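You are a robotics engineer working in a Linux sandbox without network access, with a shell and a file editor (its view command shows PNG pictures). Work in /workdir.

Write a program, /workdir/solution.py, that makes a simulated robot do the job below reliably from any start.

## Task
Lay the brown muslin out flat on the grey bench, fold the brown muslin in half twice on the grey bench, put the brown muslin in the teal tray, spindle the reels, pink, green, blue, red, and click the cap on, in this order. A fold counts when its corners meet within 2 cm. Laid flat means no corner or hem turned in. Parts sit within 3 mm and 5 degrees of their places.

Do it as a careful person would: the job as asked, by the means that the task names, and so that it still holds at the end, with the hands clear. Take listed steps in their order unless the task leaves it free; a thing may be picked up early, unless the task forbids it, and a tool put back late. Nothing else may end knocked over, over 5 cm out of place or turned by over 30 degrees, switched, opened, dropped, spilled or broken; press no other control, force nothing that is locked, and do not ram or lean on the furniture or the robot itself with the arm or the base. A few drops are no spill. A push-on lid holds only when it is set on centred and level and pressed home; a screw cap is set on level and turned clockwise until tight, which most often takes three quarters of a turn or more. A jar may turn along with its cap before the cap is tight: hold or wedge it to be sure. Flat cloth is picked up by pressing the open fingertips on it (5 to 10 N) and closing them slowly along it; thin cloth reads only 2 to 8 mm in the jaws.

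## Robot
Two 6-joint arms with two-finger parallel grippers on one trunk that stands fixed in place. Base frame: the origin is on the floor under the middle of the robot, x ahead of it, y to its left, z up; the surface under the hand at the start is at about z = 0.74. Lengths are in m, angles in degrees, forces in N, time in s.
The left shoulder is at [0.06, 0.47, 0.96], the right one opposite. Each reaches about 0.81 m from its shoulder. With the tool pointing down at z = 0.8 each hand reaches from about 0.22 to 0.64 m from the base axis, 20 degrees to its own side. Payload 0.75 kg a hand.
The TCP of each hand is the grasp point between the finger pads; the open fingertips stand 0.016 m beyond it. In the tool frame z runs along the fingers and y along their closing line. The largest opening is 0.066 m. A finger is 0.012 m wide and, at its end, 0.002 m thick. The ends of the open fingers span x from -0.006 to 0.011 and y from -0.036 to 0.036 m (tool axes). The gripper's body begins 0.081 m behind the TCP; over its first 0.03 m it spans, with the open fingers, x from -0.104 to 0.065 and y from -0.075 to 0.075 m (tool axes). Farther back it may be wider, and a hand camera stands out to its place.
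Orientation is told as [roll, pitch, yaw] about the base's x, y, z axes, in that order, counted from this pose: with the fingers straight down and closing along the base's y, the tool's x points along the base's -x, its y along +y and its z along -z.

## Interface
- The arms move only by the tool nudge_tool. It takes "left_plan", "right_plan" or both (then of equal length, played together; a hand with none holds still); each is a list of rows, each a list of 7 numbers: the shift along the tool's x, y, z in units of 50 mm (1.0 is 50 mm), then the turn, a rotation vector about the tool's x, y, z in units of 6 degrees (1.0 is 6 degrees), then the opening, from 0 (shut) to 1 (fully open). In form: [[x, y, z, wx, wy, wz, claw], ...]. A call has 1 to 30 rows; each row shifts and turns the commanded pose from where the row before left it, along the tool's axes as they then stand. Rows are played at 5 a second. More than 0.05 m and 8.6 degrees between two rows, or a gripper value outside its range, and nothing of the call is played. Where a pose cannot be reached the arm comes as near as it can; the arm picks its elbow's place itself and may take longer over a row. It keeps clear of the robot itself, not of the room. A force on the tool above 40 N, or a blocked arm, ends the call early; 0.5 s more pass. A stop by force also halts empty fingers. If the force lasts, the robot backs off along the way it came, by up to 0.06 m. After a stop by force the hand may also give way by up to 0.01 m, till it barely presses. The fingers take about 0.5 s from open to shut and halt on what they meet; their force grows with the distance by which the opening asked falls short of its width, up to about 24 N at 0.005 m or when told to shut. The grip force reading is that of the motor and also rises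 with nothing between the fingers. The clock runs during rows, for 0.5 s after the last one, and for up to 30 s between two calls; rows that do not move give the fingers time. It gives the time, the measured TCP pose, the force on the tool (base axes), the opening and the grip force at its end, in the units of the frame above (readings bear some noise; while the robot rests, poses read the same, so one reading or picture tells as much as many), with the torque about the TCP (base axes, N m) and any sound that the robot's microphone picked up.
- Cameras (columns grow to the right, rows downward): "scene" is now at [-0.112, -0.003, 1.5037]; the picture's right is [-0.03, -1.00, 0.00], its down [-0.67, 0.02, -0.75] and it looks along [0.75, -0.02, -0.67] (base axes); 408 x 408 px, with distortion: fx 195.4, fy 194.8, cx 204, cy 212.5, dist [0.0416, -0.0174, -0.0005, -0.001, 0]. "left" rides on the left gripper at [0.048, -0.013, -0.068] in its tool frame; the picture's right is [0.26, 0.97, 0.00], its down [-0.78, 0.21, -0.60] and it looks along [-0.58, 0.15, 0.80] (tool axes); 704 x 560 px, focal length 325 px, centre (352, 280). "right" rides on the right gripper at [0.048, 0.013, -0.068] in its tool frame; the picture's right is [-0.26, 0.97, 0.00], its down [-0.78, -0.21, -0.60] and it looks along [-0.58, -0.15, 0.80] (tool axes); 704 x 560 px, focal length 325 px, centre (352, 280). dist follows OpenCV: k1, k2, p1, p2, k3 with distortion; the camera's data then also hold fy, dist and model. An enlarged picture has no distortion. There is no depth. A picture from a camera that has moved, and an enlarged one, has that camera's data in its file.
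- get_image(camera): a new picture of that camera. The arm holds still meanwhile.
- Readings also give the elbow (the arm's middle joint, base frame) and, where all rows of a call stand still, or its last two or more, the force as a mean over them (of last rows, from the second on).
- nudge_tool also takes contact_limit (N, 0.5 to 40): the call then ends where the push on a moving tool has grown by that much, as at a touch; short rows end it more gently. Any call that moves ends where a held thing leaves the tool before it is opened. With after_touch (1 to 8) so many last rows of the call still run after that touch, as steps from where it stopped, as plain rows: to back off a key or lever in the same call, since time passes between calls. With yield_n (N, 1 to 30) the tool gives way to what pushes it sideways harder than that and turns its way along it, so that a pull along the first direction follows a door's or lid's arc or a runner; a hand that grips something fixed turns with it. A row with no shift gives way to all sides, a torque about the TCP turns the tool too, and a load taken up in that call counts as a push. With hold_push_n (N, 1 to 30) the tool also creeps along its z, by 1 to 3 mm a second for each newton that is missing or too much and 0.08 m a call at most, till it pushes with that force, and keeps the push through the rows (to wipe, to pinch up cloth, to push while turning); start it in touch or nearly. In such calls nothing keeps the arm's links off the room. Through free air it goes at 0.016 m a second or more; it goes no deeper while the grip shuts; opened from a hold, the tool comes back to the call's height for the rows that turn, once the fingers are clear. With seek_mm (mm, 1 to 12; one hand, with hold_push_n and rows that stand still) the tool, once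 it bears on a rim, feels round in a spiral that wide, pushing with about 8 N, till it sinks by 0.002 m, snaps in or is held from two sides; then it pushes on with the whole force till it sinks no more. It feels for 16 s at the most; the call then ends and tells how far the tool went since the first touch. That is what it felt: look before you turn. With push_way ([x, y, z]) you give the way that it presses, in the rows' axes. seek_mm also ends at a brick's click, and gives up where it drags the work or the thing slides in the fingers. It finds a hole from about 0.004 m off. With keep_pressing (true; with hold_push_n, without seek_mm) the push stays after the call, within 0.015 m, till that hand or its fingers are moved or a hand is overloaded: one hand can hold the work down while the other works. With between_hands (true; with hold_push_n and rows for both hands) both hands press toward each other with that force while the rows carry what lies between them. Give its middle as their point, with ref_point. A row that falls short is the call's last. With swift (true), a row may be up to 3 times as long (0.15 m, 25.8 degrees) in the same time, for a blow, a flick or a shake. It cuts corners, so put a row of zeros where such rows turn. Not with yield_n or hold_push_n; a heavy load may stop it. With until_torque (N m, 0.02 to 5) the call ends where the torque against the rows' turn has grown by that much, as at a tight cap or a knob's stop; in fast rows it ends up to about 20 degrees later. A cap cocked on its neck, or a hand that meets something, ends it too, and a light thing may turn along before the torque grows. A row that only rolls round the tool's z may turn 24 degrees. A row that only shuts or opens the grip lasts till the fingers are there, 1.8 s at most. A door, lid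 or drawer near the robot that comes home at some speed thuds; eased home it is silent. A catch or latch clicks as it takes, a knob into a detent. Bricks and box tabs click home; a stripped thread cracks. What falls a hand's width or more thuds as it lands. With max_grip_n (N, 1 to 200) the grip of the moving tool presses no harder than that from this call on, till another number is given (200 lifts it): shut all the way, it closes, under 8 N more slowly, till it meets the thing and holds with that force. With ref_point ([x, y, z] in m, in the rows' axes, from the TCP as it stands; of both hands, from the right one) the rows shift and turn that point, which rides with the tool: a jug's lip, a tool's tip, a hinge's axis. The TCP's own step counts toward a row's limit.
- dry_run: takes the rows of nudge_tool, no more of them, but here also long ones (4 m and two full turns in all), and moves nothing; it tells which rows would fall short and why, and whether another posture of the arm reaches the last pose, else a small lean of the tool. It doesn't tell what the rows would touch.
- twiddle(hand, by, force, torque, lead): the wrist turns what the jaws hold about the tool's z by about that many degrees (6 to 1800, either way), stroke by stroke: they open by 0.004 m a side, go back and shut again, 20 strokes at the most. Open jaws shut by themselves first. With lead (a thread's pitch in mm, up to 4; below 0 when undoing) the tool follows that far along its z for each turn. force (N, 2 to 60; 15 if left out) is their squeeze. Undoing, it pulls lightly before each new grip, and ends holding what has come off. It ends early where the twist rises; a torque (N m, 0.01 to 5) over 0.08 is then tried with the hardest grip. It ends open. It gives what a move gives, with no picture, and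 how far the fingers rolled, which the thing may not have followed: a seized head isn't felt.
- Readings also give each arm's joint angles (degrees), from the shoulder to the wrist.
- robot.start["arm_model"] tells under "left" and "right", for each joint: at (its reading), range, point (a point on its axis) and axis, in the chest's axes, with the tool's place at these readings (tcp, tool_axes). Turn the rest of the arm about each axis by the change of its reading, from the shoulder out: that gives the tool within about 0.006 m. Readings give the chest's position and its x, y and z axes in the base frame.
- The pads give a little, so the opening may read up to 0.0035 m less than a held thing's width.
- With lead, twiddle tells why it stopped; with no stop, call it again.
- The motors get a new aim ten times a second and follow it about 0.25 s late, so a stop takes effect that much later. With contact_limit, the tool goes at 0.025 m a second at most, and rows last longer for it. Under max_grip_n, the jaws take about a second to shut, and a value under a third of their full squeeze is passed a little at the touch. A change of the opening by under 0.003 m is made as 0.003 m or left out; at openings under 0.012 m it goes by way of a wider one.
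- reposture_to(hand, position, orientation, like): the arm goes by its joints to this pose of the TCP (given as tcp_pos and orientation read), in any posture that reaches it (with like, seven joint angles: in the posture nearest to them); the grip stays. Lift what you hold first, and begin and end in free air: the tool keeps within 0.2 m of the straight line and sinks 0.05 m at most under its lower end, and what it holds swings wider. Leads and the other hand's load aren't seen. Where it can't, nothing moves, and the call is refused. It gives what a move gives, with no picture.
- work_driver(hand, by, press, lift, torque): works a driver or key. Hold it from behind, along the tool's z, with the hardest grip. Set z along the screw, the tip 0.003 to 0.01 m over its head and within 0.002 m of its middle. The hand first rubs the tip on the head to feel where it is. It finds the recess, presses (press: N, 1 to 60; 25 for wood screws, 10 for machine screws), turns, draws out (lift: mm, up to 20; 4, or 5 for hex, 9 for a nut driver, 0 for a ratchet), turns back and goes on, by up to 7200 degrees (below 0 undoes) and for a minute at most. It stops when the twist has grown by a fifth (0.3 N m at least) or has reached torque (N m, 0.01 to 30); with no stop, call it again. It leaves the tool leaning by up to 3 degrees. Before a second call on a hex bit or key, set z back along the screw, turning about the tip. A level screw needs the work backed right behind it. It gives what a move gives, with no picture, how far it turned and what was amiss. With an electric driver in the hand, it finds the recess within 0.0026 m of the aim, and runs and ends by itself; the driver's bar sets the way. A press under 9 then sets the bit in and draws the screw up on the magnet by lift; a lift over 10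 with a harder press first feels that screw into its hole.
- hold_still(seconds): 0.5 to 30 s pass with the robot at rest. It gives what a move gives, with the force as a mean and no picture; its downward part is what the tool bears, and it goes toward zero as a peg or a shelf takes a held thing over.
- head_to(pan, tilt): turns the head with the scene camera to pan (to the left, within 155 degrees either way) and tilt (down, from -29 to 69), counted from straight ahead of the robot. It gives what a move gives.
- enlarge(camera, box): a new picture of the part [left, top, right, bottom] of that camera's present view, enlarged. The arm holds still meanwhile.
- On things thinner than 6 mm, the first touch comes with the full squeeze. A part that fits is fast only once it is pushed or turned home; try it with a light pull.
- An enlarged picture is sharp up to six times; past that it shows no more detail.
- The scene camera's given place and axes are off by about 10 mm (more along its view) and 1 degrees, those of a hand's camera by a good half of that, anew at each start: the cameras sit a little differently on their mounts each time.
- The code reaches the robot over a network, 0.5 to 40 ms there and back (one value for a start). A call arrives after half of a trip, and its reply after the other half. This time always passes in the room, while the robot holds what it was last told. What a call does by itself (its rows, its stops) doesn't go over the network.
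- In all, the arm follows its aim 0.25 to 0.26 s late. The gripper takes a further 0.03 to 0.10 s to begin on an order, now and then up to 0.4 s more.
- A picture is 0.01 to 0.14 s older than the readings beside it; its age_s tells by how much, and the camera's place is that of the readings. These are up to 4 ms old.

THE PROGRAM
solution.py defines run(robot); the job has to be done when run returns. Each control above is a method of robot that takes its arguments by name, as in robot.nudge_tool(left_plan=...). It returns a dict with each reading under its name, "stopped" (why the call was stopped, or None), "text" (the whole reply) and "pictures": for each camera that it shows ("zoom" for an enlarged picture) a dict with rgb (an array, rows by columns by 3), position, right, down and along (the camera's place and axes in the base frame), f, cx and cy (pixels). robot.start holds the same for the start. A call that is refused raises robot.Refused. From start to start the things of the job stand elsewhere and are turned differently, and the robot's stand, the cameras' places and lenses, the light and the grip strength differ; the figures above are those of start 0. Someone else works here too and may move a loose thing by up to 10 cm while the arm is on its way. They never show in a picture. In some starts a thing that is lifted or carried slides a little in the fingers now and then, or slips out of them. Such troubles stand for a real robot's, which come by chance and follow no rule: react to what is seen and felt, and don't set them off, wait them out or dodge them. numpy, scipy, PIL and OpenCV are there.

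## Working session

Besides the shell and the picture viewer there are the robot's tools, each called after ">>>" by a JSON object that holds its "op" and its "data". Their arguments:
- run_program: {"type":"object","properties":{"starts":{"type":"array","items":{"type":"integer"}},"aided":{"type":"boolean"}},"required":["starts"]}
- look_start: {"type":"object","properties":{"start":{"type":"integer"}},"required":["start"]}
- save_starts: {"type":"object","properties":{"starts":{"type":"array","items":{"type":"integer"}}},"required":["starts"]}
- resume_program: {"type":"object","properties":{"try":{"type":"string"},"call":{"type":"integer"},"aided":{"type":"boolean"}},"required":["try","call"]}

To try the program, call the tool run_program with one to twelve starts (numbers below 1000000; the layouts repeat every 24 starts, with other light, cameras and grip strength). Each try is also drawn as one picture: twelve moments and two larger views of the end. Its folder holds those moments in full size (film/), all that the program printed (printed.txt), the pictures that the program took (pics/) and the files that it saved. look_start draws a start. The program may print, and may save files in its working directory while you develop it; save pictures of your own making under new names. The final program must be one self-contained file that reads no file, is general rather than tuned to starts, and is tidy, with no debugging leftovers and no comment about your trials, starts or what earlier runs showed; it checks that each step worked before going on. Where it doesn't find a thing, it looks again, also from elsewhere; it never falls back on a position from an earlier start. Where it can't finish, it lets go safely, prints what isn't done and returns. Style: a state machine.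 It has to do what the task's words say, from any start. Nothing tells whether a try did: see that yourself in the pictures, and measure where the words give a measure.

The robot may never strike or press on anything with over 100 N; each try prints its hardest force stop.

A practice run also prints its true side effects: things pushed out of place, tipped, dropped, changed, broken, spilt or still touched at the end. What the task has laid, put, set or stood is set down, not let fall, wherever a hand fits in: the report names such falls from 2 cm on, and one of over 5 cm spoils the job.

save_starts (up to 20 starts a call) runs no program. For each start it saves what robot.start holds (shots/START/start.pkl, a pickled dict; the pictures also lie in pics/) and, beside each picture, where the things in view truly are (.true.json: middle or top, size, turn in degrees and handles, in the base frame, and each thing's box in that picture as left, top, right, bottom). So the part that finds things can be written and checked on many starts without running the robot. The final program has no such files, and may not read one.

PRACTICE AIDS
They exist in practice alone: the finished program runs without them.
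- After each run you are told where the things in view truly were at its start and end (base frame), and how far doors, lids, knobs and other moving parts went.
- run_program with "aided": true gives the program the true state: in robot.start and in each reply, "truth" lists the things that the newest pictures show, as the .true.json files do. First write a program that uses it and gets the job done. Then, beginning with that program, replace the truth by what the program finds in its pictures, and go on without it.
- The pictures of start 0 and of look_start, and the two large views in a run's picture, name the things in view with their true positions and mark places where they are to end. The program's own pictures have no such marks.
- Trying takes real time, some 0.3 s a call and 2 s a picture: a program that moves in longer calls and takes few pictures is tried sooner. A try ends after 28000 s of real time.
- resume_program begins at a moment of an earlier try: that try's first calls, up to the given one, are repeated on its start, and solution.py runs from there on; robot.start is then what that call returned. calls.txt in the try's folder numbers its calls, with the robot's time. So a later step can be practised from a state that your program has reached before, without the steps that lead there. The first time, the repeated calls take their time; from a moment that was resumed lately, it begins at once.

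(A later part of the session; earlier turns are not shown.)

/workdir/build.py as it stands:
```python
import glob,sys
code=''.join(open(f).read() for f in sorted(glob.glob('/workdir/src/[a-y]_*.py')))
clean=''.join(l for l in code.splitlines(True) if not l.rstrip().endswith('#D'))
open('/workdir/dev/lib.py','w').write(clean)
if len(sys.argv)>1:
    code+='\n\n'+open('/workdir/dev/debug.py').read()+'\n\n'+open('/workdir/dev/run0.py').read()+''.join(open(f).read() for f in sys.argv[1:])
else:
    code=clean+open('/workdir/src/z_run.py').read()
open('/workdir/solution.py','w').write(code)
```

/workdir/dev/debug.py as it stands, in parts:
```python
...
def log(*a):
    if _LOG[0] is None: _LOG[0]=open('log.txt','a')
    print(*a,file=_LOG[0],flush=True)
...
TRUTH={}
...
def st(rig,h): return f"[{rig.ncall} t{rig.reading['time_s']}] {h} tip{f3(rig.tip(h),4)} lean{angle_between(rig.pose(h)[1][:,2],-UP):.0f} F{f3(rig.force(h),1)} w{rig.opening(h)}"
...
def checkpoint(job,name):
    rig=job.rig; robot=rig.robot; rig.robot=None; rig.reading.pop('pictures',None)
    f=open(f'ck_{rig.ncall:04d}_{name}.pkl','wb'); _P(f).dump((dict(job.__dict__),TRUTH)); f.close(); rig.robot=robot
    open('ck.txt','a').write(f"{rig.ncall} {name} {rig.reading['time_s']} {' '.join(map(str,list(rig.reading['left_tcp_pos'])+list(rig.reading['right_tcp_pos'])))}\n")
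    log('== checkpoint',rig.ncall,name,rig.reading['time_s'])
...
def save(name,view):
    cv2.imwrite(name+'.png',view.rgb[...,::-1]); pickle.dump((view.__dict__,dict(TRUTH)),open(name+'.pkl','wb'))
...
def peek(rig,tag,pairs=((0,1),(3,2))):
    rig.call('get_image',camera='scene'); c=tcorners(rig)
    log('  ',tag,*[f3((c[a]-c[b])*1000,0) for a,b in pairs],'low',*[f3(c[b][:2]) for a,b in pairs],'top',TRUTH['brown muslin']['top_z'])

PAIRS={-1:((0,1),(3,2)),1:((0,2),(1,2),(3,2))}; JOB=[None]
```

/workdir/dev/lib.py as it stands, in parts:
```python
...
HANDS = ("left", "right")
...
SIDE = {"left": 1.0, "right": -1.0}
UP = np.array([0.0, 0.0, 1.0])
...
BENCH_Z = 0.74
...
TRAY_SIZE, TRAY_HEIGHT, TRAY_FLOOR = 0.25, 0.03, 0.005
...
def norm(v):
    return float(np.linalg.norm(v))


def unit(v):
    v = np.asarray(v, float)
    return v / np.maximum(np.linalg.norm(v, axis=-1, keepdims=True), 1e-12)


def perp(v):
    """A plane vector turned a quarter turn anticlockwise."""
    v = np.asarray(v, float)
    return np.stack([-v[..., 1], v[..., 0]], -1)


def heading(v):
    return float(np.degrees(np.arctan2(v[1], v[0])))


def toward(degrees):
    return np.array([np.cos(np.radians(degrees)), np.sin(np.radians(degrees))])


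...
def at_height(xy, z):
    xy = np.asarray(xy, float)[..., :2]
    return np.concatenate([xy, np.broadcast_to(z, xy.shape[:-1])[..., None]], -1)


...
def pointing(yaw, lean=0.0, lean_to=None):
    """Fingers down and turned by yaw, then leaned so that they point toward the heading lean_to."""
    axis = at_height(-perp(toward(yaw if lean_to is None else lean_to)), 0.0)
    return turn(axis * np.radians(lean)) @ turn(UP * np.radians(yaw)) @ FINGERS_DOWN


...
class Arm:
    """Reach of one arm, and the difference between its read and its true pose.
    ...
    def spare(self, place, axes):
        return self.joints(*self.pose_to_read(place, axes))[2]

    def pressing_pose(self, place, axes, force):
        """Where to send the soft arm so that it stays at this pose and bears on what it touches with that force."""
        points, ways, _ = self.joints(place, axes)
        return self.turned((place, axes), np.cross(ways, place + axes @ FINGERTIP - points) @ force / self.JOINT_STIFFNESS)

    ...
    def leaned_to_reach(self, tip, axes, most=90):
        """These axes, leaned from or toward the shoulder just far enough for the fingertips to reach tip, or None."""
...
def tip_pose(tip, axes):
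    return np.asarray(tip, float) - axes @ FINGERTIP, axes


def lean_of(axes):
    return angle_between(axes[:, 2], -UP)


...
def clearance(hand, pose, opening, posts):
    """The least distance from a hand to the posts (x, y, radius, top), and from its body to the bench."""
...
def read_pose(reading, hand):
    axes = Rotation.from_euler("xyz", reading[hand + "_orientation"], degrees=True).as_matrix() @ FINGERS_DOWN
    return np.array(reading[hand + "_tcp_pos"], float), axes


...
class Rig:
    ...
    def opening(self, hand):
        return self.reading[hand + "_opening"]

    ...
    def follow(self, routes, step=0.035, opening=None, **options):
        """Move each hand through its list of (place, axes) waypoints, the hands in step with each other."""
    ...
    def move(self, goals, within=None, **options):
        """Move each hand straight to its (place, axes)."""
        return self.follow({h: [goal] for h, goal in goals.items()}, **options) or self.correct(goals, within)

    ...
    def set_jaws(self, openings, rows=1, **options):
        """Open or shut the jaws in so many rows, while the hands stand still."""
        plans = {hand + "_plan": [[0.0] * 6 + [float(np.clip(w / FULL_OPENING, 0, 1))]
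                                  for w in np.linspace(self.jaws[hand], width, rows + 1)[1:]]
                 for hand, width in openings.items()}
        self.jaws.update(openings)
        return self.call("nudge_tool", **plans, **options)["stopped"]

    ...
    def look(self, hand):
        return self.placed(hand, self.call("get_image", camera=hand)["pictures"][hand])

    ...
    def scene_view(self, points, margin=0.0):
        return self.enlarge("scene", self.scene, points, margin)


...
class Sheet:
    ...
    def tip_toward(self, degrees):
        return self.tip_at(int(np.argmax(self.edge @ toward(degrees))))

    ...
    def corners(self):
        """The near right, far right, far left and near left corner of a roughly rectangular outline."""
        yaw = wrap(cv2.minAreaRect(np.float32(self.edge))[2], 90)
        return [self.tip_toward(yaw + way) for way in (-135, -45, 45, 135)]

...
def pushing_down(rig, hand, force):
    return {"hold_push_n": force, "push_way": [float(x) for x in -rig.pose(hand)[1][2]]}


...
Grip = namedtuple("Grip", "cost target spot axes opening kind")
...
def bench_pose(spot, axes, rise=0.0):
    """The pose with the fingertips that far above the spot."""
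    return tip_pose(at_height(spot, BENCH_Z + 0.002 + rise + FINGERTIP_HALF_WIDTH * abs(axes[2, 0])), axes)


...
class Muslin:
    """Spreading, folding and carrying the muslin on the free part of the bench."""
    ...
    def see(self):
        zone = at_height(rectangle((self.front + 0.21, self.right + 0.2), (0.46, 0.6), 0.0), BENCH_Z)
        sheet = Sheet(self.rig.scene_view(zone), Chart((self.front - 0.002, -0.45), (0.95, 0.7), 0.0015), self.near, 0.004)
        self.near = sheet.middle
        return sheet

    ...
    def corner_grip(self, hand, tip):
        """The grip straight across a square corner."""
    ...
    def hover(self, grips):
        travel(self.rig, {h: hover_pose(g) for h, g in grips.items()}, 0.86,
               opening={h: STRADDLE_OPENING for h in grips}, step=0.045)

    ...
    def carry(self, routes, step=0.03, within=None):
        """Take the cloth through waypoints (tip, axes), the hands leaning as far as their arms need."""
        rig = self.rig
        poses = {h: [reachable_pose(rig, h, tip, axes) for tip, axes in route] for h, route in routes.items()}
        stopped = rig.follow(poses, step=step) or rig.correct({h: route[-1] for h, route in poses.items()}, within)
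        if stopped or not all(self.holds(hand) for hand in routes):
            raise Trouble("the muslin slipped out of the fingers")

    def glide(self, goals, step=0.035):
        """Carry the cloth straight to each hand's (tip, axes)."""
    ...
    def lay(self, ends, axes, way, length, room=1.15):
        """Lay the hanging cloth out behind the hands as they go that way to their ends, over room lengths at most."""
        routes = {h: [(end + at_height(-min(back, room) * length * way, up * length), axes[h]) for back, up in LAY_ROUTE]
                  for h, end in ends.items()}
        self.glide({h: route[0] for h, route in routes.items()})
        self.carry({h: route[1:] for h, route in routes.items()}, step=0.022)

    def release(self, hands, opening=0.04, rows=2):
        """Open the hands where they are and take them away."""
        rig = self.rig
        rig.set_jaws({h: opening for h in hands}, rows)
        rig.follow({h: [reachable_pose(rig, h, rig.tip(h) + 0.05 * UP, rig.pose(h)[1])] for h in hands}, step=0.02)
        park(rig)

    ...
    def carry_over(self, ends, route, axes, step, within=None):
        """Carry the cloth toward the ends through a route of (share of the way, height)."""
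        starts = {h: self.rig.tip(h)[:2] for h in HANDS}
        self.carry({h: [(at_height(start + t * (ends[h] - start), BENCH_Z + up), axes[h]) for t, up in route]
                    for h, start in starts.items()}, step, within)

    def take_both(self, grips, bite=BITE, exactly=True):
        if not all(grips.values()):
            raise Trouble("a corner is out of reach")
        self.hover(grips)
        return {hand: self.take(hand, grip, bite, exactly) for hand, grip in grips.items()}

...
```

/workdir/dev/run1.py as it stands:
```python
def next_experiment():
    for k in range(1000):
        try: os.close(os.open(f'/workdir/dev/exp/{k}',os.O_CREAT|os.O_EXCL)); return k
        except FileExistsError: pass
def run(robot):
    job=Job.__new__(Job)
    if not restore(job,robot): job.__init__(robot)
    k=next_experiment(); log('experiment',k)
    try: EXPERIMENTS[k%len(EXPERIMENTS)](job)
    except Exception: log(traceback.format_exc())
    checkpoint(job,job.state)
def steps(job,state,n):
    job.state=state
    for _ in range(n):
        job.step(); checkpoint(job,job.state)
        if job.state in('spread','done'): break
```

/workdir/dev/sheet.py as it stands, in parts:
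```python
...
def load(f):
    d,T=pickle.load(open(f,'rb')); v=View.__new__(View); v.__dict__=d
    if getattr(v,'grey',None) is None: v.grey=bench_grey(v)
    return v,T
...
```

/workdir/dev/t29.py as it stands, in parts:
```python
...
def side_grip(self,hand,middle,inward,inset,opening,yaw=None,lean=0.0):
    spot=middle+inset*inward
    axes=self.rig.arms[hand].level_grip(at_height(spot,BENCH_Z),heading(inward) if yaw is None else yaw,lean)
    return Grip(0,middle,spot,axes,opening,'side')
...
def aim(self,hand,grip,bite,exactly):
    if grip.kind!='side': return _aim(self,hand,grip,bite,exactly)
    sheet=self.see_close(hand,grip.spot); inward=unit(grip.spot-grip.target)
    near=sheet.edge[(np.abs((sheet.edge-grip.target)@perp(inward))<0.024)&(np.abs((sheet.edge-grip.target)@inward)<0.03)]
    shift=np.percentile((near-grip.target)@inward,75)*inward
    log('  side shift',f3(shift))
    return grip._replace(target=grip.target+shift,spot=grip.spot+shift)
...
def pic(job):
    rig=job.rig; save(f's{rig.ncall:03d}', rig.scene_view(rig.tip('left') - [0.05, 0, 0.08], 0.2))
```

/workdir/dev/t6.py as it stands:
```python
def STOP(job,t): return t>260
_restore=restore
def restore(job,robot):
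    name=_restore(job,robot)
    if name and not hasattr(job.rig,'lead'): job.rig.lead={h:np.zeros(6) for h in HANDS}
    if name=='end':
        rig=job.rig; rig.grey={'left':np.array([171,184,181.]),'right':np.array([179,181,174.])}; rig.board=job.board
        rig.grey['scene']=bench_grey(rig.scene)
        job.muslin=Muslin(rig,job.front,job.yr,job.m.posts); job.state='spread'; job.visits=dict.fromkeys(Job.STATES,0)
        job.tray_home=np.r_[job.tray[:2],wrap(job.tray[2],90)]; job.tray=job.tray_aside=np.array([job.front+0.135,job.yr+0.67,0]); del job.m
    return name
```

View /workdir/view/a.png

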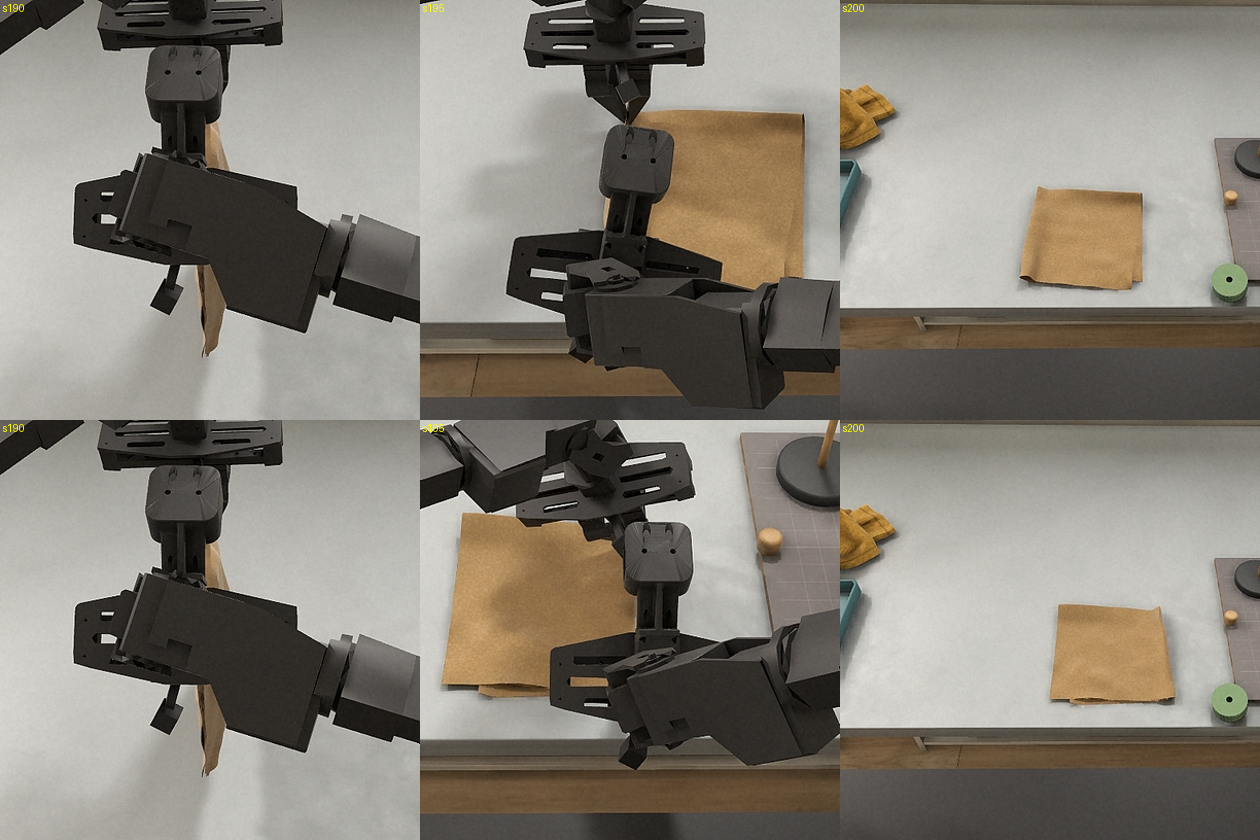

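```bash
cd /workdir && cat runs/091_start14/ck.txt && cat > dev/t33.py <<'E'
exec(open('/workdir/dev/t29.py').read())
def finish(job):
    rig=job.rig; m=job.muslin
    peek(rig,'held',PAIRS[1]); m.release(['left'],0.03,rows=4)
    save(f's{rig.ncall:03d}', rig.scene_view(at_height(job.tray[:2], BENCH_Z), 0.18)); peek(rig,'open',PAIRS[1]); log(TRUTH['brown muslin'])
def by_crease(job,bite=0.013,opening=0.05):
    m=job.muslin; rig=job.rig; sh=m.see(); tray=job.tray
    nr,fr,fl,nl=[t.corner for t in sh.corners()]
    along=unit(fl-nl); mid=(nl+fl)/2; mid=sh.edge[np.argmin(np.linalg.norm(sh.edge-mid,axis=1))]; spot=mid-bite*perp(along)
    g=Grip(0,spot,spot,pointing(heading(along)),opening,'fixed'); Muslin.aim=lambda s,h,g,b,e:g
    m.take_both({'left':g})
    way=toward(tray[2]+90); axes=pointing(tray[2]); length=0.165
    m.carry({'left':[(at_height(spot+(0,-b),BENCH_Z+z),g.axes) for b,z in ((0.02,0.08),(0.06,0.16),(0.07,0.23))]},0.025); pic(job); peek(rig,'lifted',PAIRS[1])
    end=at_height(tray[:2]+0.078*way,BENCH_Z+TRAY_FLOOR)
    m.glide({'left':(end+at_height(-length*way,0.23),axes)})
    m.lay({'left':end},{'left':axes},way,length,1.05); pic(job); finish(job)
def by_corner(job,deg,bite):
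    m=job.muslin; rig=job.rig; sheet=m.see(); tray=job.tray
    grip=m.corner_grip('left',sheet.tip_toward(deg)); m.take_both({'left':grip},bite)
    way,length=toward(tray[2]+deg),0.225; axes=grip.axes
    m.glide({"left": (at_height((grip.spot + sheet.middle) / 2, BENCH_Z + 0.12), grip.axes)}, step=0.025)
    m.glide({"left": (at_height(sheet.middle, BENCH_Z + 0.29), axes)}, step=0.025); pic(job); peek(rig,'lifted',PAIRS[1])
    end = at_height(tray[:2] + 0.102 * way, BENCH_Z + TRAY_FLOOR + 0.005)
    m.glide({"left": (end + at_height(-length * way, 0.29), axes)})
    m.lay({"left": end}, {"left": axes}, way, length, 1.0); pic(job); finish(job)
EXPERIMENTS=[by_crease,lambda j:by_corner(j,-135,0.026),lambda j:by_corner(j,45,0.022)]
E
rm -f dev/exp/*; python build.py dev/t33.py
```

```text
201 stow 303.5 0.3083 0.4977 1.0367 0.3594 -0.419 1.0223
```

>>> {"op": "resume_program", "data": {"try": "091_start14", "call": 12, "aided": true}}

```text
start 14: the program crashed; ended at 12 s after 0 calls; force stops 0; side effects: none; picture: runs/093_start14/film.png
truly, at the start (base frame, m): brown muslin middle [0.536, 0.073, 0.763], its own corners [[0.502, 0.062, 0.741], [0.557, -0.037, 0.756], [0.5, 0.121, 0.789], [0.489, 0.205, 0.746]], 18% lying open; grey bench top [0.68, 0.035, 0.74], turned -90.0 degrees; tray top [0.434, 0.324, 0.745], turned -90.0 degrees; pink lace reel middle [0.422, -0.282, 0.76], turned -176.0 degrees; green lace reel middle [0.311, -0.159, 0.756], turned -144.0 degrees; blue lace reel middle [0.392, -0.385, 0.756], turned -86.0 degrees; red lace reel middle [0.314, -0.298, 0.758], turned -81.0 degrees; wooden end cap middle [0.47, -0.183, 0.757], turned -60.0 degrees; small project board middle [0.47, -0.27, 0.744], turned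 -90.0 degrees; reel spindle middle [0.56, -0.245, 0.805], turned -90.0 degrees; teal tray middle [0.434, 0.324, 0.755], turned -90.0 degrees
truly, at the end (base frame, m): brown muslin middle [0.536, 0.073, 0.763], its own corners [[0.502, 0.062, 0.741], [0.557, -0.037, 0.756], [0.5, 0.121, 0.789], [0.489, 0.205, 0.746]], 18% lying open; grey bench top [0.68, 0.035, 0.74], turned -90.0 degrees; tray top [0.434, 0.324, 0.745], turned -90.0 degrees; pink lace reel middle [0.422, -0.282, 0.76], turned -176.0 degrees; green lace reel middle [0.311, -0.159, 0.756], turned -144.0 degrees; blue lace reel middle [0.392, -0.385, 0.756], turned -86.0 degrees; red lace reel middle [0.314, -0.298, 0.758], turned -81.0 degrees; wooden end cap middle [0.47, -0.183, 0.757], turned -60.0 degrees; small project board middle [0.47, -0.27, 0.744], turned -90.0 degrees; reel spindle middle [0.56, -0.245, 0.805], turned -90.0 degrees; teal tray middle [0.434, 0.324, 0.755], turned -90.0 degrees; yellow t-shirt middle [0.643, 0.549, 0.772], its own corners (two of the hem, then the upper outer ends) [[0.564, 0.545, 0.741], [0.636, 0.553, 0.741], [0.692, 0.451, 0.741], [0.588, 0.626, 0.741]], the middle of its top edge [0.727, 0.527, 0.745], 20% lying open
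Traceback (most recent call last):
  File "<string>", line 11, in run
AttributeError: 'Job' object has no attribute 'state'
```

```bash
cd /workdir && rm -rf runs/093_start14/ck.txt; rm -f dev/exp/*
```

```text
(no output)
```

>>> {"op": "resume_program", "data": {"try": "091_start14", "call": 201, "aided": true}}

```text
start 14: the program ran to its end; ended at 335 s after 25 calls; force stops 0; side effects: ck tray was pushed out of place; picture: runs/094_start14/film.png
truly, at the start (base frame, m): brown muslin middle [0.536, 0.073, 0.763], its own corners [[0.502, 0.062, 0.741], [0.557, -0.037, 0.756], [0.5, 0.121, 0.789], [0.489, 0.205, 0.746]], 18% lying open; grey bench top [0.68, 0.035, 0.74], turned -90.0 degrees; tray top [0.434, 0.324, 0.745], turned -90.0 degrees; pink lace reel middle [0.422, -0.282, 0.76], turned -176.0 degrees; green lace reel middle [0.311, -0.159, 0.756], turned -144.0 degrees; blue lace reel middle [0.392, -0.385, 0.756], turned -86.0 degrees; red lace reel middle [0.314, -0.298, 0.758], turned -81.0 degrees; wooden end cap middle [0.47, -0.183, 0.757], turned -60.0 degrees; small project board middle [0.47, -0.27, 0.744], turned -90.0 degrees; reel spindle middle [0.56, -0.245, 0.805], turned -90.0 degrees; teal tray middle [0.434, 0.324, 0.755], turned -90.0 degrees
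truly, at the end (base frame, m): brown muslin middle [0.415, 0.57, 0.758], its own corners [[0.339, 0.494, 0.751], [0.35, 0.481, 0.746], [0.346, 0.484, 0.745], [0.393, 0.49, 0.746]], 20% lying open; grey bench top [0.68, 0.035, 0.74], turned -90.0 degrees; tray top [0.418, 0.573, 0.745], turned -89.0 degrees; pink lace reel middle [0.422, -0.282, 0.76], turned -176.0 degrees; green lace reel middle [0.311, -0.159, 0.756], turned -144.0 degrees; blue lace reel middle [0.392, -0.385, 0.756], turned -86.0 degrees; red lace reel middle [0.314, -0.298, 0.758], turned -81.0 degrees; wooden end cap middle [0.47, -0.183, 0.757], turned -60.0 degrees; teal tray middle [0.418, 0.573, 0.755], turned -89.0 degrees; small project board middle [0.47, -0.27, 0.744], turned -90.0 degrees; reel spindle middle [0.56, -0.245, 0.805], turned -90.0 degrees; yellow t-shirt middle [0.643, 0.549, 0.772], its own corners (two of the hem, then the upper outer ends) [[0.564, 0.545, 0.741], [0.636, 0.553, 0.741], [0.692, 0.451, 0.741], [0.588, 0.626, 0.741]], the middle of its top edge [0.727, 0.527, 0.745], 20% lying open
```

>>> {"op": "resume_program", "data": {"try": "091_start14", "call": 201, "aided": true}}

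```text
start 14: the program ran to its end; ended at 349 s after 27 calls; force stops 0; side effects: ck tray was pushed out of place; picture: runs/095_start14/film.png
truly, at the start (base frame, m): brown muslin middle [0.536, 0.073, 0.763], its own corners [[0.502, 0.062, 0.741], [0.557, -0.037, 0.756], [0.5, 0.121, 0.789], [0.489, 0.205, 0.746]], 18% lying open; grey bench top [0.68, 0.035, 0.74], turned -90.0 degrees; tray top [0.434, 0.324, 0.745], turned -90.0 degrees; pink lace reel middle [0.422, -0.282, 0.76], turned -176.0 degrees; green lace reel middle [0.311, -0.159, 0.756], turned -144.0 degrees; blue lace reel middle [0.392, -0.385, 0.756], turned -86.0 degrees; red lace reel middle [0.314, -0.298, 0.758], turned -81.0 degrees; wooden end cap middle [0.47, -0.183, 0.757], turned -60.0 degrees; small project board middle [0.47, -0.27, 0.744], turned -90.0 degrees; reel spindle middle [0.56, -0.245, 0.805], turned -90.0 degrees; teal tray middle [0.434, 0.324, 0.755], turned -90.0 degrees
truly, at the end (base frame, m): brown muslin middle [0.428, 0.592, 0.764], its own corners [[0.33, 0.495, 0.752], [0.334, 0.487, 0.753], [0.334, 0.487, 0.753], [0.449, 0.639, 0.746]], 17% lying open; grey bench top [0.68, 0.035, 0.74], turned -90.0 degrees; tray top [0.418, 0.573, 0.745], turned -89.0 degrees; pink lace reel middle [0.422, -0.282, 0.76], turned -176.0 degrees; green lace reel middle [0.311, -0.159, 0.756], turned -144.0 degrees; blue lace reel middle [0.392, -0.385, 0.756], turned -86.0 degrees; red lace reel middle [0.314, -0.298, 0.758], turned -81.0 degrees; wooden end cap middle [0.47, -0.183, 0.757], turned -60.0 degrees; teal tray middle [0.418, 0.573, 0.755], turned -89.0 degrees; small project board middle [0.47, -0.27, 0.744], turned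 -90.0 degrees; reel spindle middle [0.56, -0.245, 0.805], turned -90.0 degrees; yellow t-shirt middle [0.643, 0.549, 0.772], its own corners (two of the hem, then the upper outer ends) [[0.564, 0.545, 0.741], [0.636, 0.553, 0.741], [0.692, 0.451, 0.741], [0.588, 0.626, 0.741]], the middle of its top edge [0.727, 0.527, 0.745], 20% lying open
```

>>> {"op": "resume_program", "data": {"try": "091_start14", "call": 201, "aided": true}}

```text
start 14: the program ran to its end; ended at 339 s after 26 calls; force stops 0; side effects: ck tray was pushed out of place; picture: runs/096_start14/film.png
truly, at the start (base frame, m): brown muslin middle [0.536, 0.073, 0.763], its own corners [[0.502, 0.062, 0.741], [0.557, -0.037, 0.756], [0.5, 0.121, 0.789], [0.489, 0.205, 0.746]], 18% lying open; grey bench top [0.68, 0.035, 0.74], turned -90.0 degrees; tray top [0.434, 0.324, 0.745], turned -90.0 degrees; pink lace reel middle [0.422, -0.282, 0.76], turned -176.0 degrees; green lace reel middle [0.311, -0.159, 0.756], turned -144.0 degrees; blue lace reel middle [0.392, -0.385, 0.756], turned -86.0 degrees; red lace reel middle [0.314, -0.298, 0.758], turned -81.0 degrees; wooden end cap middle [0.47, -0.183, 0.757], turned -60.0 degrees; small project board middle [0.47, -0.27, 0.744], turned -90.0 degrees; reel spindle middle [0.56, -0.245, 0.805], turned -90.0 degrees; teal tray middle [0.434, 0.324, 0.755], turned -90.0 degrees
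truly, at the end (base frame, m): brown muslin middle [0.408, 0.576, 0.753], its own corners [[0.338, 0.508, 0.749], [0.337, 0.476, 0.747], [0.329, 0.487, 0.746], [0.315, 0.517, 0.747]], 24% lying open; grey bench top [0.68, 0.035, 0.74], turned -90.0 degrees; tray top [0.418, 0.573, 0.745], turned -89.0 degrees; pink lace reel middle [0.422, -0.282, 0.76], turned -176.0 degrees; green lace reel middle [0.311, -0.159, 0.756], turned -144.0 degrees; blue lace reel middle [0.392, -0.385, 0.756], turned -86.0 degrees; red lace reel middle [0.314, -0.298, 0.758], turned -81.0 degrees; wooden end cap middle [0.47, -0.183, 0.757], turned -60.0 degrees; teal tray middle [0.418, 0.573, 0.755], turned -89.0 degrees; small project board middle [0.47, -0.27, 0.744], turned -90.0 degrees; reel spindle middle [0.56, -0.245, 0.805], turned -90.0 degrees; yellow t-shirt middle [0.643, 0.549, 0.772], its own corners (two of the hem, then the upper outer ends) [[0.564, 0.545, 0.741], [0.636, 0.553, 0.741], [0.692, 0.451, 0.741], [0.588, 0.626, 0.741]], the middle of its top edge [0.727, 0.527, 0.745], 20% lying open
```

```bash
cd /workdir && W=300 C=5 H=330 ./shown 3 '[gs][0-9]*' | grep -v "^     true"
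```

```text
15:20:26
runs/094_start14/
  pressed fixed [0.412, 0.137] yaw -3 [209 t312.0] left tip[0.4114, 0.1361, 0.7441] lean0 F[0.0, 0.1, 9.8] w0.0498
   STOP 210 stopped in row 5 (left hand): the held thing left the tool; the commanded pose is now the measured one
  shut [212 t318.3] left tip[0.414, 0.1336, 0.755] lean1 F[1.3, -1.0, -1.8] w0.0024
   lifted [-15.0, -14.0, 16.0] [-5.0, -15.0, -1.0] [10.0, 10.0, 4.0] low [0.371, 0.097] [0.371, 0.097] [0.371, 0.097] top 0.983
   held [-5.0, 11.0, 8.0] [4.0, -2.0, 0.0] [45.0, 6.0, 0.0] low [0.347, 0.485] [0.347, 0.485] [0.347, 0.485] top 0.774
   open [-7.0, 10.0, 6.0] [4.0, -3.0, 1.0] [47.0, 6.0, 1.0] low [0.347, 0.485] [0.347, 0.485] [0.347, 0.485] top 0.775
{'name': 'brown muslin', 'centre': [0.415, 0.57, 0.758], 'corners': [[0.365, 0.635, 0.766], [0.35, 0.481, 0.746], [0.509, 0.502, 0.762], [0.455, 0.654, 0.764]], 'top_z': 0.775, 'own_corners': [[0.339, 0.494, 0.751], [0.35, 0.481, 0.746], [0.346, 0.484, 0.745], [0.393, 0.49, 0.746]], 'lies_open': 0.2
runs/095_start14/
  pressed across [0.329, -0.009] yaw -124 [211 t315.6] left tip[0.3284, -0.0093, 0.7431] lean0 F[-0.1, -1.6, 10.3] w0.0637
  shut [213 t325.4] left tip[0.3294, -0.0077, 0.7649] lean0 F[1.6, -2.3, -2.0] w0.0025
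   lifted [2.0, 5.0, -2.0] [1.0, 2.0, -6.0] [-50.0, -4.0, -297.0] low [0.398, 0.048] [0.398, 0.048] [0.398, 0.048] top 1.061
   held [1.0, 5.0, -2.0] [-0.0, 3.0, -5.0] [111.0, 154.0, -24.0] low [0.339, 0.486] [0.339, 0.486] [0.339, 0.486] top 0.805
   open [-4.0, 8.0, -1.0] [0.0, 0.0, 0.0] [115.0, 152.0, -7.0] low [0.335, 0.488] [0.335, 0.488] [0.335, 0.488] top 0.806
{'name': 'brown muslin', 'centre': [0.428, 0.592, 0.764], 'corners': [[0.329, 0.496, 0.766], [0.344, 0.488, 0.763], [0.515, 0.632, 0.746], [0.436, 0.689, 0.755]], 'top_z': 0.806, 'own_corners': [[0.33, 0.495, 0.752], [0.334, 0.487, 0.753], [0.334, 0.487, 0.753], [0.449, 0.639, 0.746]], 'lies_open': 
runs/096_start14/
  pressed across [0.483, 0.133] yaw 43 [210 t312.3] left tip[0.4817, 0.1322, 0.7421] lean0 F[-1.4, -0.3, 6.5] w0.0636
  shut [212 t320.7] left tip[0.4833, 0.131, 0.76] lean0 F[1.1, -0.9, -2.1] w0.0021
   lifted [-16.0, 1.0, 31.0] [1.0, -13.0, 4.0] [-11.0, 34.0, -3.0] low [0.396, 0.047] [0.396, 0.047] [0.396, 0.047] top 1.053
   held [9.0, 22.0, 3.0] [7.0, -11.0, 1.0] [-14.0, 30.0, 1.0] low [0.33, 0.488] [0.33, 0.488] [0.33, 0.488] top 0.79
   open [9.0, 21.0, 3.0] [8.0, -11.0, 1.0] [-14.0, 30.0, 1.0] low [0.33, 0.488] [0.33, 0.488] [0.33, 0.488] top 0.787
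{'name': 'brown muslin', 'centre': [0.408, 0.576, 0.753], 'corners': [[0.337, 0.476, 0.747], [0.467, 0.484, 0.753], [0.497, 0.647, 0.769], [0.328, 0.665, 0.746]], 'top_z': 0.787, 'own_corners': [[0.338, 0.508, 0.749], [0.337, 0.476, 0.747], [0.329, 0.487, 0.746], [0.315, 0.517, 0.747]], 'lies_open':
```

View /workdir/view/a.png

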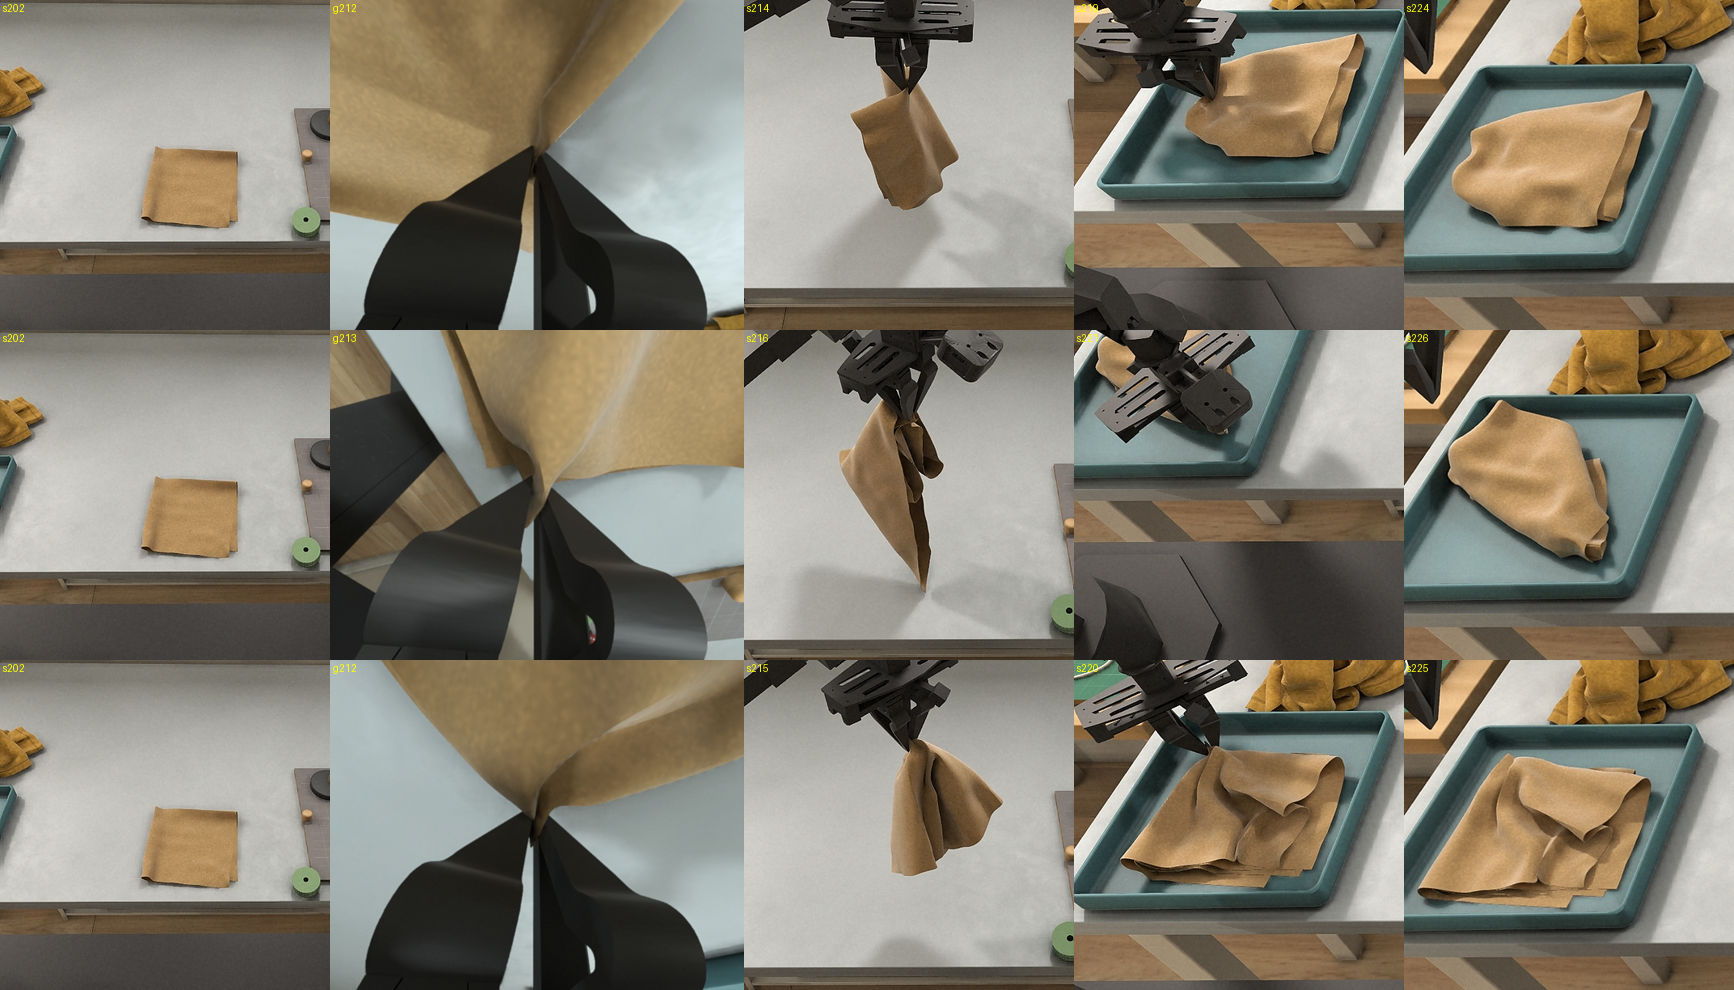

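```bash
cd /workdir && cat > /tmp/r3.py <<'E'
exec(open('/workdir/dev/lib.py').read())
import pickle
s=pickle.load(open('/workdir/shots/14/start.pkl','rb'))
A={h:Arm(h,s) for h in HANDS}
print(s['arm_model']['left']['range'],A['left'].upper,A['left'].fore,A['left'].hand)
def need(h,tip,yaw):
    tip=np.array(tip); a=A[h].leaned_to_reach(tip,pointing(yaw))
    if a is None: return None
    return round(lean_of(a)),round(1000*clearance(h,tip_pose(tip,a),0.0,()))
for name,front,right in (('A',0.28,-0.10),('B',0.23,-0.05)):
  for over in (0,0.04):
    f=front-over
    for way,x0 in ((-1,f+0.225),(1,f+0.025)):
        print(name,over,way,[need('right',(x0+way*d,right+0.207,0.745+z),90) for d,z in ((0,0.2),(0,0.17),(0.05,0.14),(0.09,0.11),(0.13,0.06),(0.175,0.012))],[need('left',(x0+way*d,right+0.359,0.745+z),90) for d,z in ((0,0.2),(0.09,0.11),(0.175,0.012))])
  print(name,'bench',[need('left',(front+x,right+0.154,0.745+z),90) for x,z in ((-0.04,0.2),(-0.04,0.1),(0.02,0.2),(0.1,0.1),(0.2,0.0))],[need('right',(front+x,right,0.745+z),90) for x,z in ((-0.04,0.2),(0.1,0.1),(0.2,0.0))])
  for x0 in (0.395,0.42):
    print(name,'behind',x0,[[need(h,(front+x0-d,right+y,0.745+z),yaw) for d,z in ((0,0.2),(0,0.17),(0.09,0.11),(0.175,0.012))] for h,y,yaw in (('right',0.0,90),('left',0.152,90),('left',0.152,-90))])
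E
OMP_NUM_THREADS=1 python /tmp/r3.py
```

```text
[[-175.0, 175.0], [-104.0, 70.0], [0.0, 0.0], [2.0, 178.0], [-175.0, 175.0], [-105.0, 126.0], [-175.0, 175.0]] 0.3058386666201643 0.30003269821804424 0.19973509956940466
A 0 -1 [(45, 206), (45, 176), (33, 166), (27, 146), (18, 110), (12, 71)] [(0, 275), (0, 185), (0, 87)]
A 0 1 [(18, 251), (15, 225), (21, 186), (24, 151), (27, 96), (39, 28)] [(0, 275), (0, 185), (0, 87)]
A 0.04 -1 [(39, 216), (36, 191), (27, 176), (21, 156), (15, 115), (9, 76)] [(0, 275), (0, 185), (0, 87)]
A 0.04 1 [(15, 255), (12, 230), (15, 195), (18, 160), (21, 106), (30, 43)] [(0, 275), (0, 185), (0, 87)]
A bench [(0, 275), (0, 175), (0, 275), (0, 175), (0, 75)] [(0, 275), (0, 175), (0, 75)]
A behind 0.395 [[(42, 212), (39, 189), (15, 166), (0, 87)], [(48, 178), (48, 148), (24, 152), (3, 89)], [(51, 190), (48, 167), (24, 152), (6, 79)]]
A behind 0.42 [[(48, 198), (48, 168), (21, 157), (0, 87)], [(57, 155), (54, 133), (27, 144), (9, 92)], [(57, 176), (54, 153), (30, 143), (9, 76)]]
B 0 -1 [(48, 201), (48, 171), (39, 157), (30, 142), (24, 102), (21, 59)] [(0, 275), (0, 185), (0, 87)]
B 0 1 [(27, 238), (24, 212), (27, 177), (30, 142), (33, 87), (45, 18)] [(0, 275), (0, 185), (0, 87)]
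B 0.04 -1 [(42, 211), (42, 181), (33, 167), (27, 147), (21, 107), (18, 63)] [(0, 275), (0, 185), (0, 87)]
B 0.04 1 [(24, 242), (21, 217), (24, 182), (24, 152), (27, 97), (36, 34)] [(0, 275), (0, 185), (0, 87)]
B bench [(0, 275), (0, 175), (0, 275), (0, 175), (0, 75)] [(0, 275), (0, 175), (0, 75)]
B behind 0.395 [[(39, 219), (36, 193), (15, 165), (0, 87)], [(30, 227), (27, 205), (3, 187), (0, 87)], [(30, 234), (27, 208), (6, 178), (0, 87)]]
B behind 0.42 [[(45, 204), (42, 182), (18, 161), (0, 87)], [(36, 212), (33, 190), (9, 190), (0, 87)], [(36, 225), (33, 199), (12, 170), (0, 87)]]
```

```bash
cd /workdir && cat > dev/t34.py <<'E'
exec(open('/workdir/dev/t29.py').read())
Arm.reaches=lambda self,tip,axes: self.spare(*tip_pose(tip,axes))>-2.5
def pinch(m,hand,grip,lift=0.015,press=6.0,rise=0.0):
    rig=m.rig; grip=m.aim(hand,grip,0,True); opening=grip.opening
    down = bench_pose(grip.spot, grip.axes,rise)
    rig.move({hand: bench_pose(grip.spot, grip.axes, 0.02)}, within=0.002, opening={hand: opening})
    if press:
        rig.follow({hand: [down, rig.arms[hand].pressing_pose(*down, -0.7 * press * UP)]}, step=0.008, pressing=True)
        rig.set_jaws({hand: opening}, rows=2, **pushing_down(rig, hand, press))
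    else: rig.move({hand:down},within=0.0015,step=0.008)
    log('  pressed', st(rig, hand)); save(f'g{rig.ncall:03d}', rig.look(hand))
    for _ in range(4):
        if not rig.set_jaws({hand: 0.0}, rows=1 + int(rig.jaws[hand] / 0.007), **(pushing_down(rig, hand, press) if press else {})): break
        rig.jaws[hand], rig.aim[hand] = rig.opening(hand), read_pose(rig.reading, hand)
    rig.follow({hand: [down, bench_pose(grip.spot, grip.axes, lift)]}, step=0.012)
    log('  shut', st(rig, hand)); save(f'g{rig.ncall:03d}', rig.look(hand))
    return grip
def fold2(job,order=('left','right'),lift=0.015,opening=0.042,press=6.0,rise=0.0,lean=27):
    m=job.muslin; rig=job.rig; sh=m.see()
    nr,fr,fl,nl=[t.corner for t in sh.corners()]
    mids={'right':(nr+nl)/2,'left':(fl+fr)/2}; along=unit(mids['left']-mids['right'])
    g={'left':side_grip(m,'left',mids['left'],-along,0.012,0.042,heading(along)),'right':side_grip(m,'right',mids['right'],along,0.012,0.042,None,lean)}
    m.hover(g); a,b=order
    g[a]=pinch(m,a,g[a],lift); g[b]=pinch(m,b,g[b]._replace(opening=opening),0.015,press,rise)
    P=PAIRS[1]; span=norm(g['left'].spot-g['right'].spot)-0.003
    m.carry_over({h:g[h].spot for h in HANDS},((1,0.08),(1,0.2)),{h:g[h].axes for h in HANDS},0.025)
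    peek(rig,'lifted',P); checkpoint(job,'lifted')
    start=(g['left'].spot+g['right'].spot)/2; end=np.array([m.front+0.06,m.right+span/2]); L=lean_of(g['right'].axes)
    def pair(c,yaw,up): return {h:(at_height(c+SIDE[h]*span/2*toward(yaw),BENCH_Z+up),pointing(yaw,min(L,24)*(h=='right'))) for h in HANDS}
    def go(ps,step): m.carry({h:[p[h] for p in ps] for h in HANDS},step)
    go([pair(start+t*(end-start),90*t,0.2) for t in (0.25,0.5,0.75,1)],0.02); pic(job)
    go([pair((m.front+x,end[1]),90,up) for x,up in ((-0.04,0.2),(-0.04,0.1))],0.03)
    go([pair((m.front+x,end[1]),90,up) for x,up in ((0.03,0.09),(0.12,0.05),(0.18,0.025),(0.2,0.012))],0.022)
    peek(rig,'held',P); checkpoint(job,'held')
    m.release(HANDS,0.03,rows=4); m.see(); peek(rig,'open',P); job.state='stow'
EXPERIMENTS=[lambda j:fold2(j,opening=0.034),lambda j:fold2(j,order=('right','left'),lift=0.003),lambda j:fold2(j,lift=0.003),lambda j:fold2(j,lift=0.035,opening=0.034,press=0,rise=0.003)]
E
rm -f dev/exp/*; python build.py dev/t34.py
```

```text
(no output)
```

>>> {"op": "resume_program", "data": {"try": "087_start14", "call": 169, "aided": true}}

```text
start 14: the program ran to its end; ended at 311 s after 38 calls; force stops 0; side effects: ck tray was pushed out of place; picture: runs/097_start14/film.png
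truly, at the start (base frame, m): brown muslin middle [0.536, 0.073, 0.763], its own corners [[0.502, 0.062, 0.741], [0.557, -0.037, 0.756], [0.5, 0.121, 0.789], [0.489, 0.205, 0.746]], 18% lying open; grey bench top [0.68, 0.035, 0.74], turned -90.0 degrees; tray top [0.434, 0.324, 0.745], turned -90.0 degrees; pink lace reel middle [0.422, -0.282, 0.76], turned -176.0 degrees; green lace reel middle [0.311, -0.159, 0.756], turned -144.0 degrees; blue lace reel middle [0.392, -0.385, 0.756], turned -86.0 degrees; red lace reel middle [0.314, -0.298, 0.758], turned -81.0 degrees; wooden end cap middle [0.47, -0.183, 0.757], turned -60.0 degrees; small project board middle [0.47, -0.27, 0.744], turned -90.0 degrees; reel spindle middle [0.56, -0.245, 0.805], turned -90.0 degrees; teal tray middle [0.434, 0.324, 0.755], turned -90.0 degrees
truly, at the end (base frame, m): brown muslin middle [0.407, -0.034, 0.744], its own corners [[0.337, -0.129, 0.744], [0.317, -0.112, 0.741], [0.317, -0.113, 0.744], [0.317, -0.113, 0.75]], 26% lying open; grey bench top [0.68, 0.035, 0.74], turned -90.0 degrees; tray top [0.418, 0.573, 0.745], turned -89.0 degrees; pink lace reel middle [0.422, -0.282, 0.76], turned -176.0 degrees; green lace reel middle [0.311, -0.159, 0.756], turned -144.0 degrees; blue lace reel middle [0.392, -0.385, 0.756], turned -86.0 degrees; red lace reel middle [0.314, -0.298, 0.758], turned -81.0 degrees; wooden end cap middle [0.47, -0.183, 0.757], turned -60.0 degrees; teal tray middle [0.418, 0.573, 0.755], turned -89.0 degrees; small project board middle [0.47, -0.27, 0.744], turned -90.0 degrees; reel spindle middle [0.56, -0.245, 0.805], turned -90.0 degrees; yellow t-shirt middle [0.643, 0.549, 0.772], its own corners (two of the hem, then the upper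 outer ends) [[0.564, 0.545, 0.741], [0.636, 0.553, 0.741], [0.692, 0.451, 0.741], [0.588, 0.626, 0.741]], the middle of its top edge [0.727, 0.527, 0.745], 20% lying open
```

>>> {"op": "resume_program", "data": {"try": "087_start14", "call": 169, "aided": true}}

```text
start 14: the program ran to its end; ended at 313 s after 38 calls; force stops 0; side effects: ck tray was pushed out of place; picture: runs/098_start14/film.png
truly, at the start (base frame, m): brown muslin middle [0.536, 0.073, 0.763], its own corners [[0.502, 0.062, 0.741], [0.557, -0.037, 0.756], [0.5, 0.121, 0.789], [0.489, 0.205, 0.746]], 18% lying open; grey bench top [0.68, 0.035, 0.74], turned -90.0 degrees; tray top [0.434, 0.324, 0.745], turned -90.0 degrees; pink lace reel middle [0.422, -0.282, 0.76], turned -176.0 degrees; green lace reel middle [0.311, -0.159, 0.756], turned -144.0 degrees; blue lace reel middle [0.392, -0.385, 0.756], turned -86.0 degrees; red lace reel middle [0.314, -0.298, 0.758], turned -81.0 degrees; wooden end cap middle [0.47, -0.183, 0.757], turned -60.0 degrees; small project board middle [0.47, -0.27, 0.744], turned -90.0 degrees; reel spindle middle [0.56, -0.245, 0.805], turned -90.0 degrees; teal tray middle [0.434, 0.324, 0.755], turned -90.0 degrees
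truly, at the end (base frame, m): brown muslin middle [0.397, -0.009, 0.753], its own corners [[0.342, -0.118, 0.744], [0.383, 0.0, 0.742], [0.346, 0.02, 0.741], [0.317, -0.1, 0.741]], 26% lying open; grey bench top [0.68, 0.035, 0.74], turned -90.0 degrees; tray top [0.418, 0.573, 0.745], turned -89.0 degrees; pink lace reel middle [0.422, -0.282, 0.76], turned -176.0 degrees; green lace reel middle [0.311, -0.159, 0.756], turned -144.0 degrees; blue lace reel middle [0.392, -0.385, 0.756], turned -86.0 degrees; red lace reel middle [0.314, -0.298, 0.758], turned -81.0 degrees; wooden end cap middle [0.47, -0.183, 0.757], turned -60.0 degrees; teal tray middle [0.418, 0.573, 0.755], turned -89.0 degrees; small project board middle [0.47, -0.27, 0.744], turned -90.0 degrees; reel spindle middle [0.56, -0.245, 0.805], turned -90.0 degrees; yellow t-shirt middle [0.643, 0.549, 0.772], its own corners (two of the hem, then the upper outer ends) [[0.564, 0.545, 0.741], [0.636, 0.553, 0.741], [0.692, 0.451, 0.741], [0.588, 0.626, 0.741]], the middle of its top edge [0.727, 0.527, 0.745], 20% lying open
```

>>> {"op": "resume_program", "data": {"try": "087_start14", "call": 169, "aided": true}}

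```text
start 14: the program ran to its end; ended at 309 s after 37 calls; force stops 0; side effects: ck tray was pushed out of place; picture: runs/099_start14/film.png
truly, at the start (base frame, m): brown muslin middle [0.536, 0.073, 0.763], its own corners [[0.502, 0.062, 0.741], [0.557, -0.037, 0.756], [0.5, 0.121, 0.789], [0.489, 0.205, 0.746]], 18% lying open; grey bench top [0.68, 0.035, 0.74], turned -90.0 degrees; tray top [0.434, 0.324, 0.745], turned -90.0 degrees; pink lace reel middle [0.422, -0.282, 0.76], turned -176.0 degrees; green lace reel middle [0.311, -0.159, 0.756], turned -144.0 degrees; blue lace reel middle [0.392, -0.385, 0.756], turned -86.0 degrees; red lace reel middle [0.314, -0.298, 0.758], turned -81.0 degrees; wooden end cap middle [0.47, -0.183, 0.757], turned -60.0 degrees; small project board middle [0.47, -0.27, 0.744], turned -90.0 degrees; reel spindle middle [0.56, -0.245, 0.805], turned -90.0 degrees; teal tray middle [0.434, 0.324, 0.755], turned -90.0 degrees
truly, at the end (base frame, m): brown muslin middle [0.409, -0.032, 0.744], its own corners [[0.344, -0.13, 0.745], [0.321, -0.112, 0.741], [0.321, -0.113, 0.744], [0.32, -0.112, 0.75]], 26% lying open; grey bench top [0.68, 0.035, 0.74], turned -90.0 degrees; tray top [0.418, 0.573, 0.745], turned -89.0 degrees; pink lace reel middle [0.422, -0.282, 0.76], turned -176.0 degrees; green lace reel middle [0.311, -0.159, 0.756], turned -144.0 degrees; blue lace reel middle [0.392, -0.385, 0.756], turned -86.0 degrees; red lace reel middle [0.314, -0.298, 0.758], turned -81.0 degrees; wooden end cap middle [0.47, -0.183, 0.757], turned -60.0 degrees; teal tray middle [0.418, 0.573, 0.755], turned -89.0 degrees; small project board middle [0.47, -0.27, 0.744], turned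 -90.0 degrees; reel spindle middle [0.56, -0.245, 0.805], turned -90.0 degrees; yellow t-shirt middle [0.643, 0.549, 0.772], its own corners (two of the hem, then the upper outer ends) [[0.564, 0.545, 0.741], [0.636, 0.553, 0.741], [0.692, 0.451, 0.741], [0.588, 0.626, 0.741]], the middle of its top edge [0.727, 0.527, 0.745], 20% lying open
```

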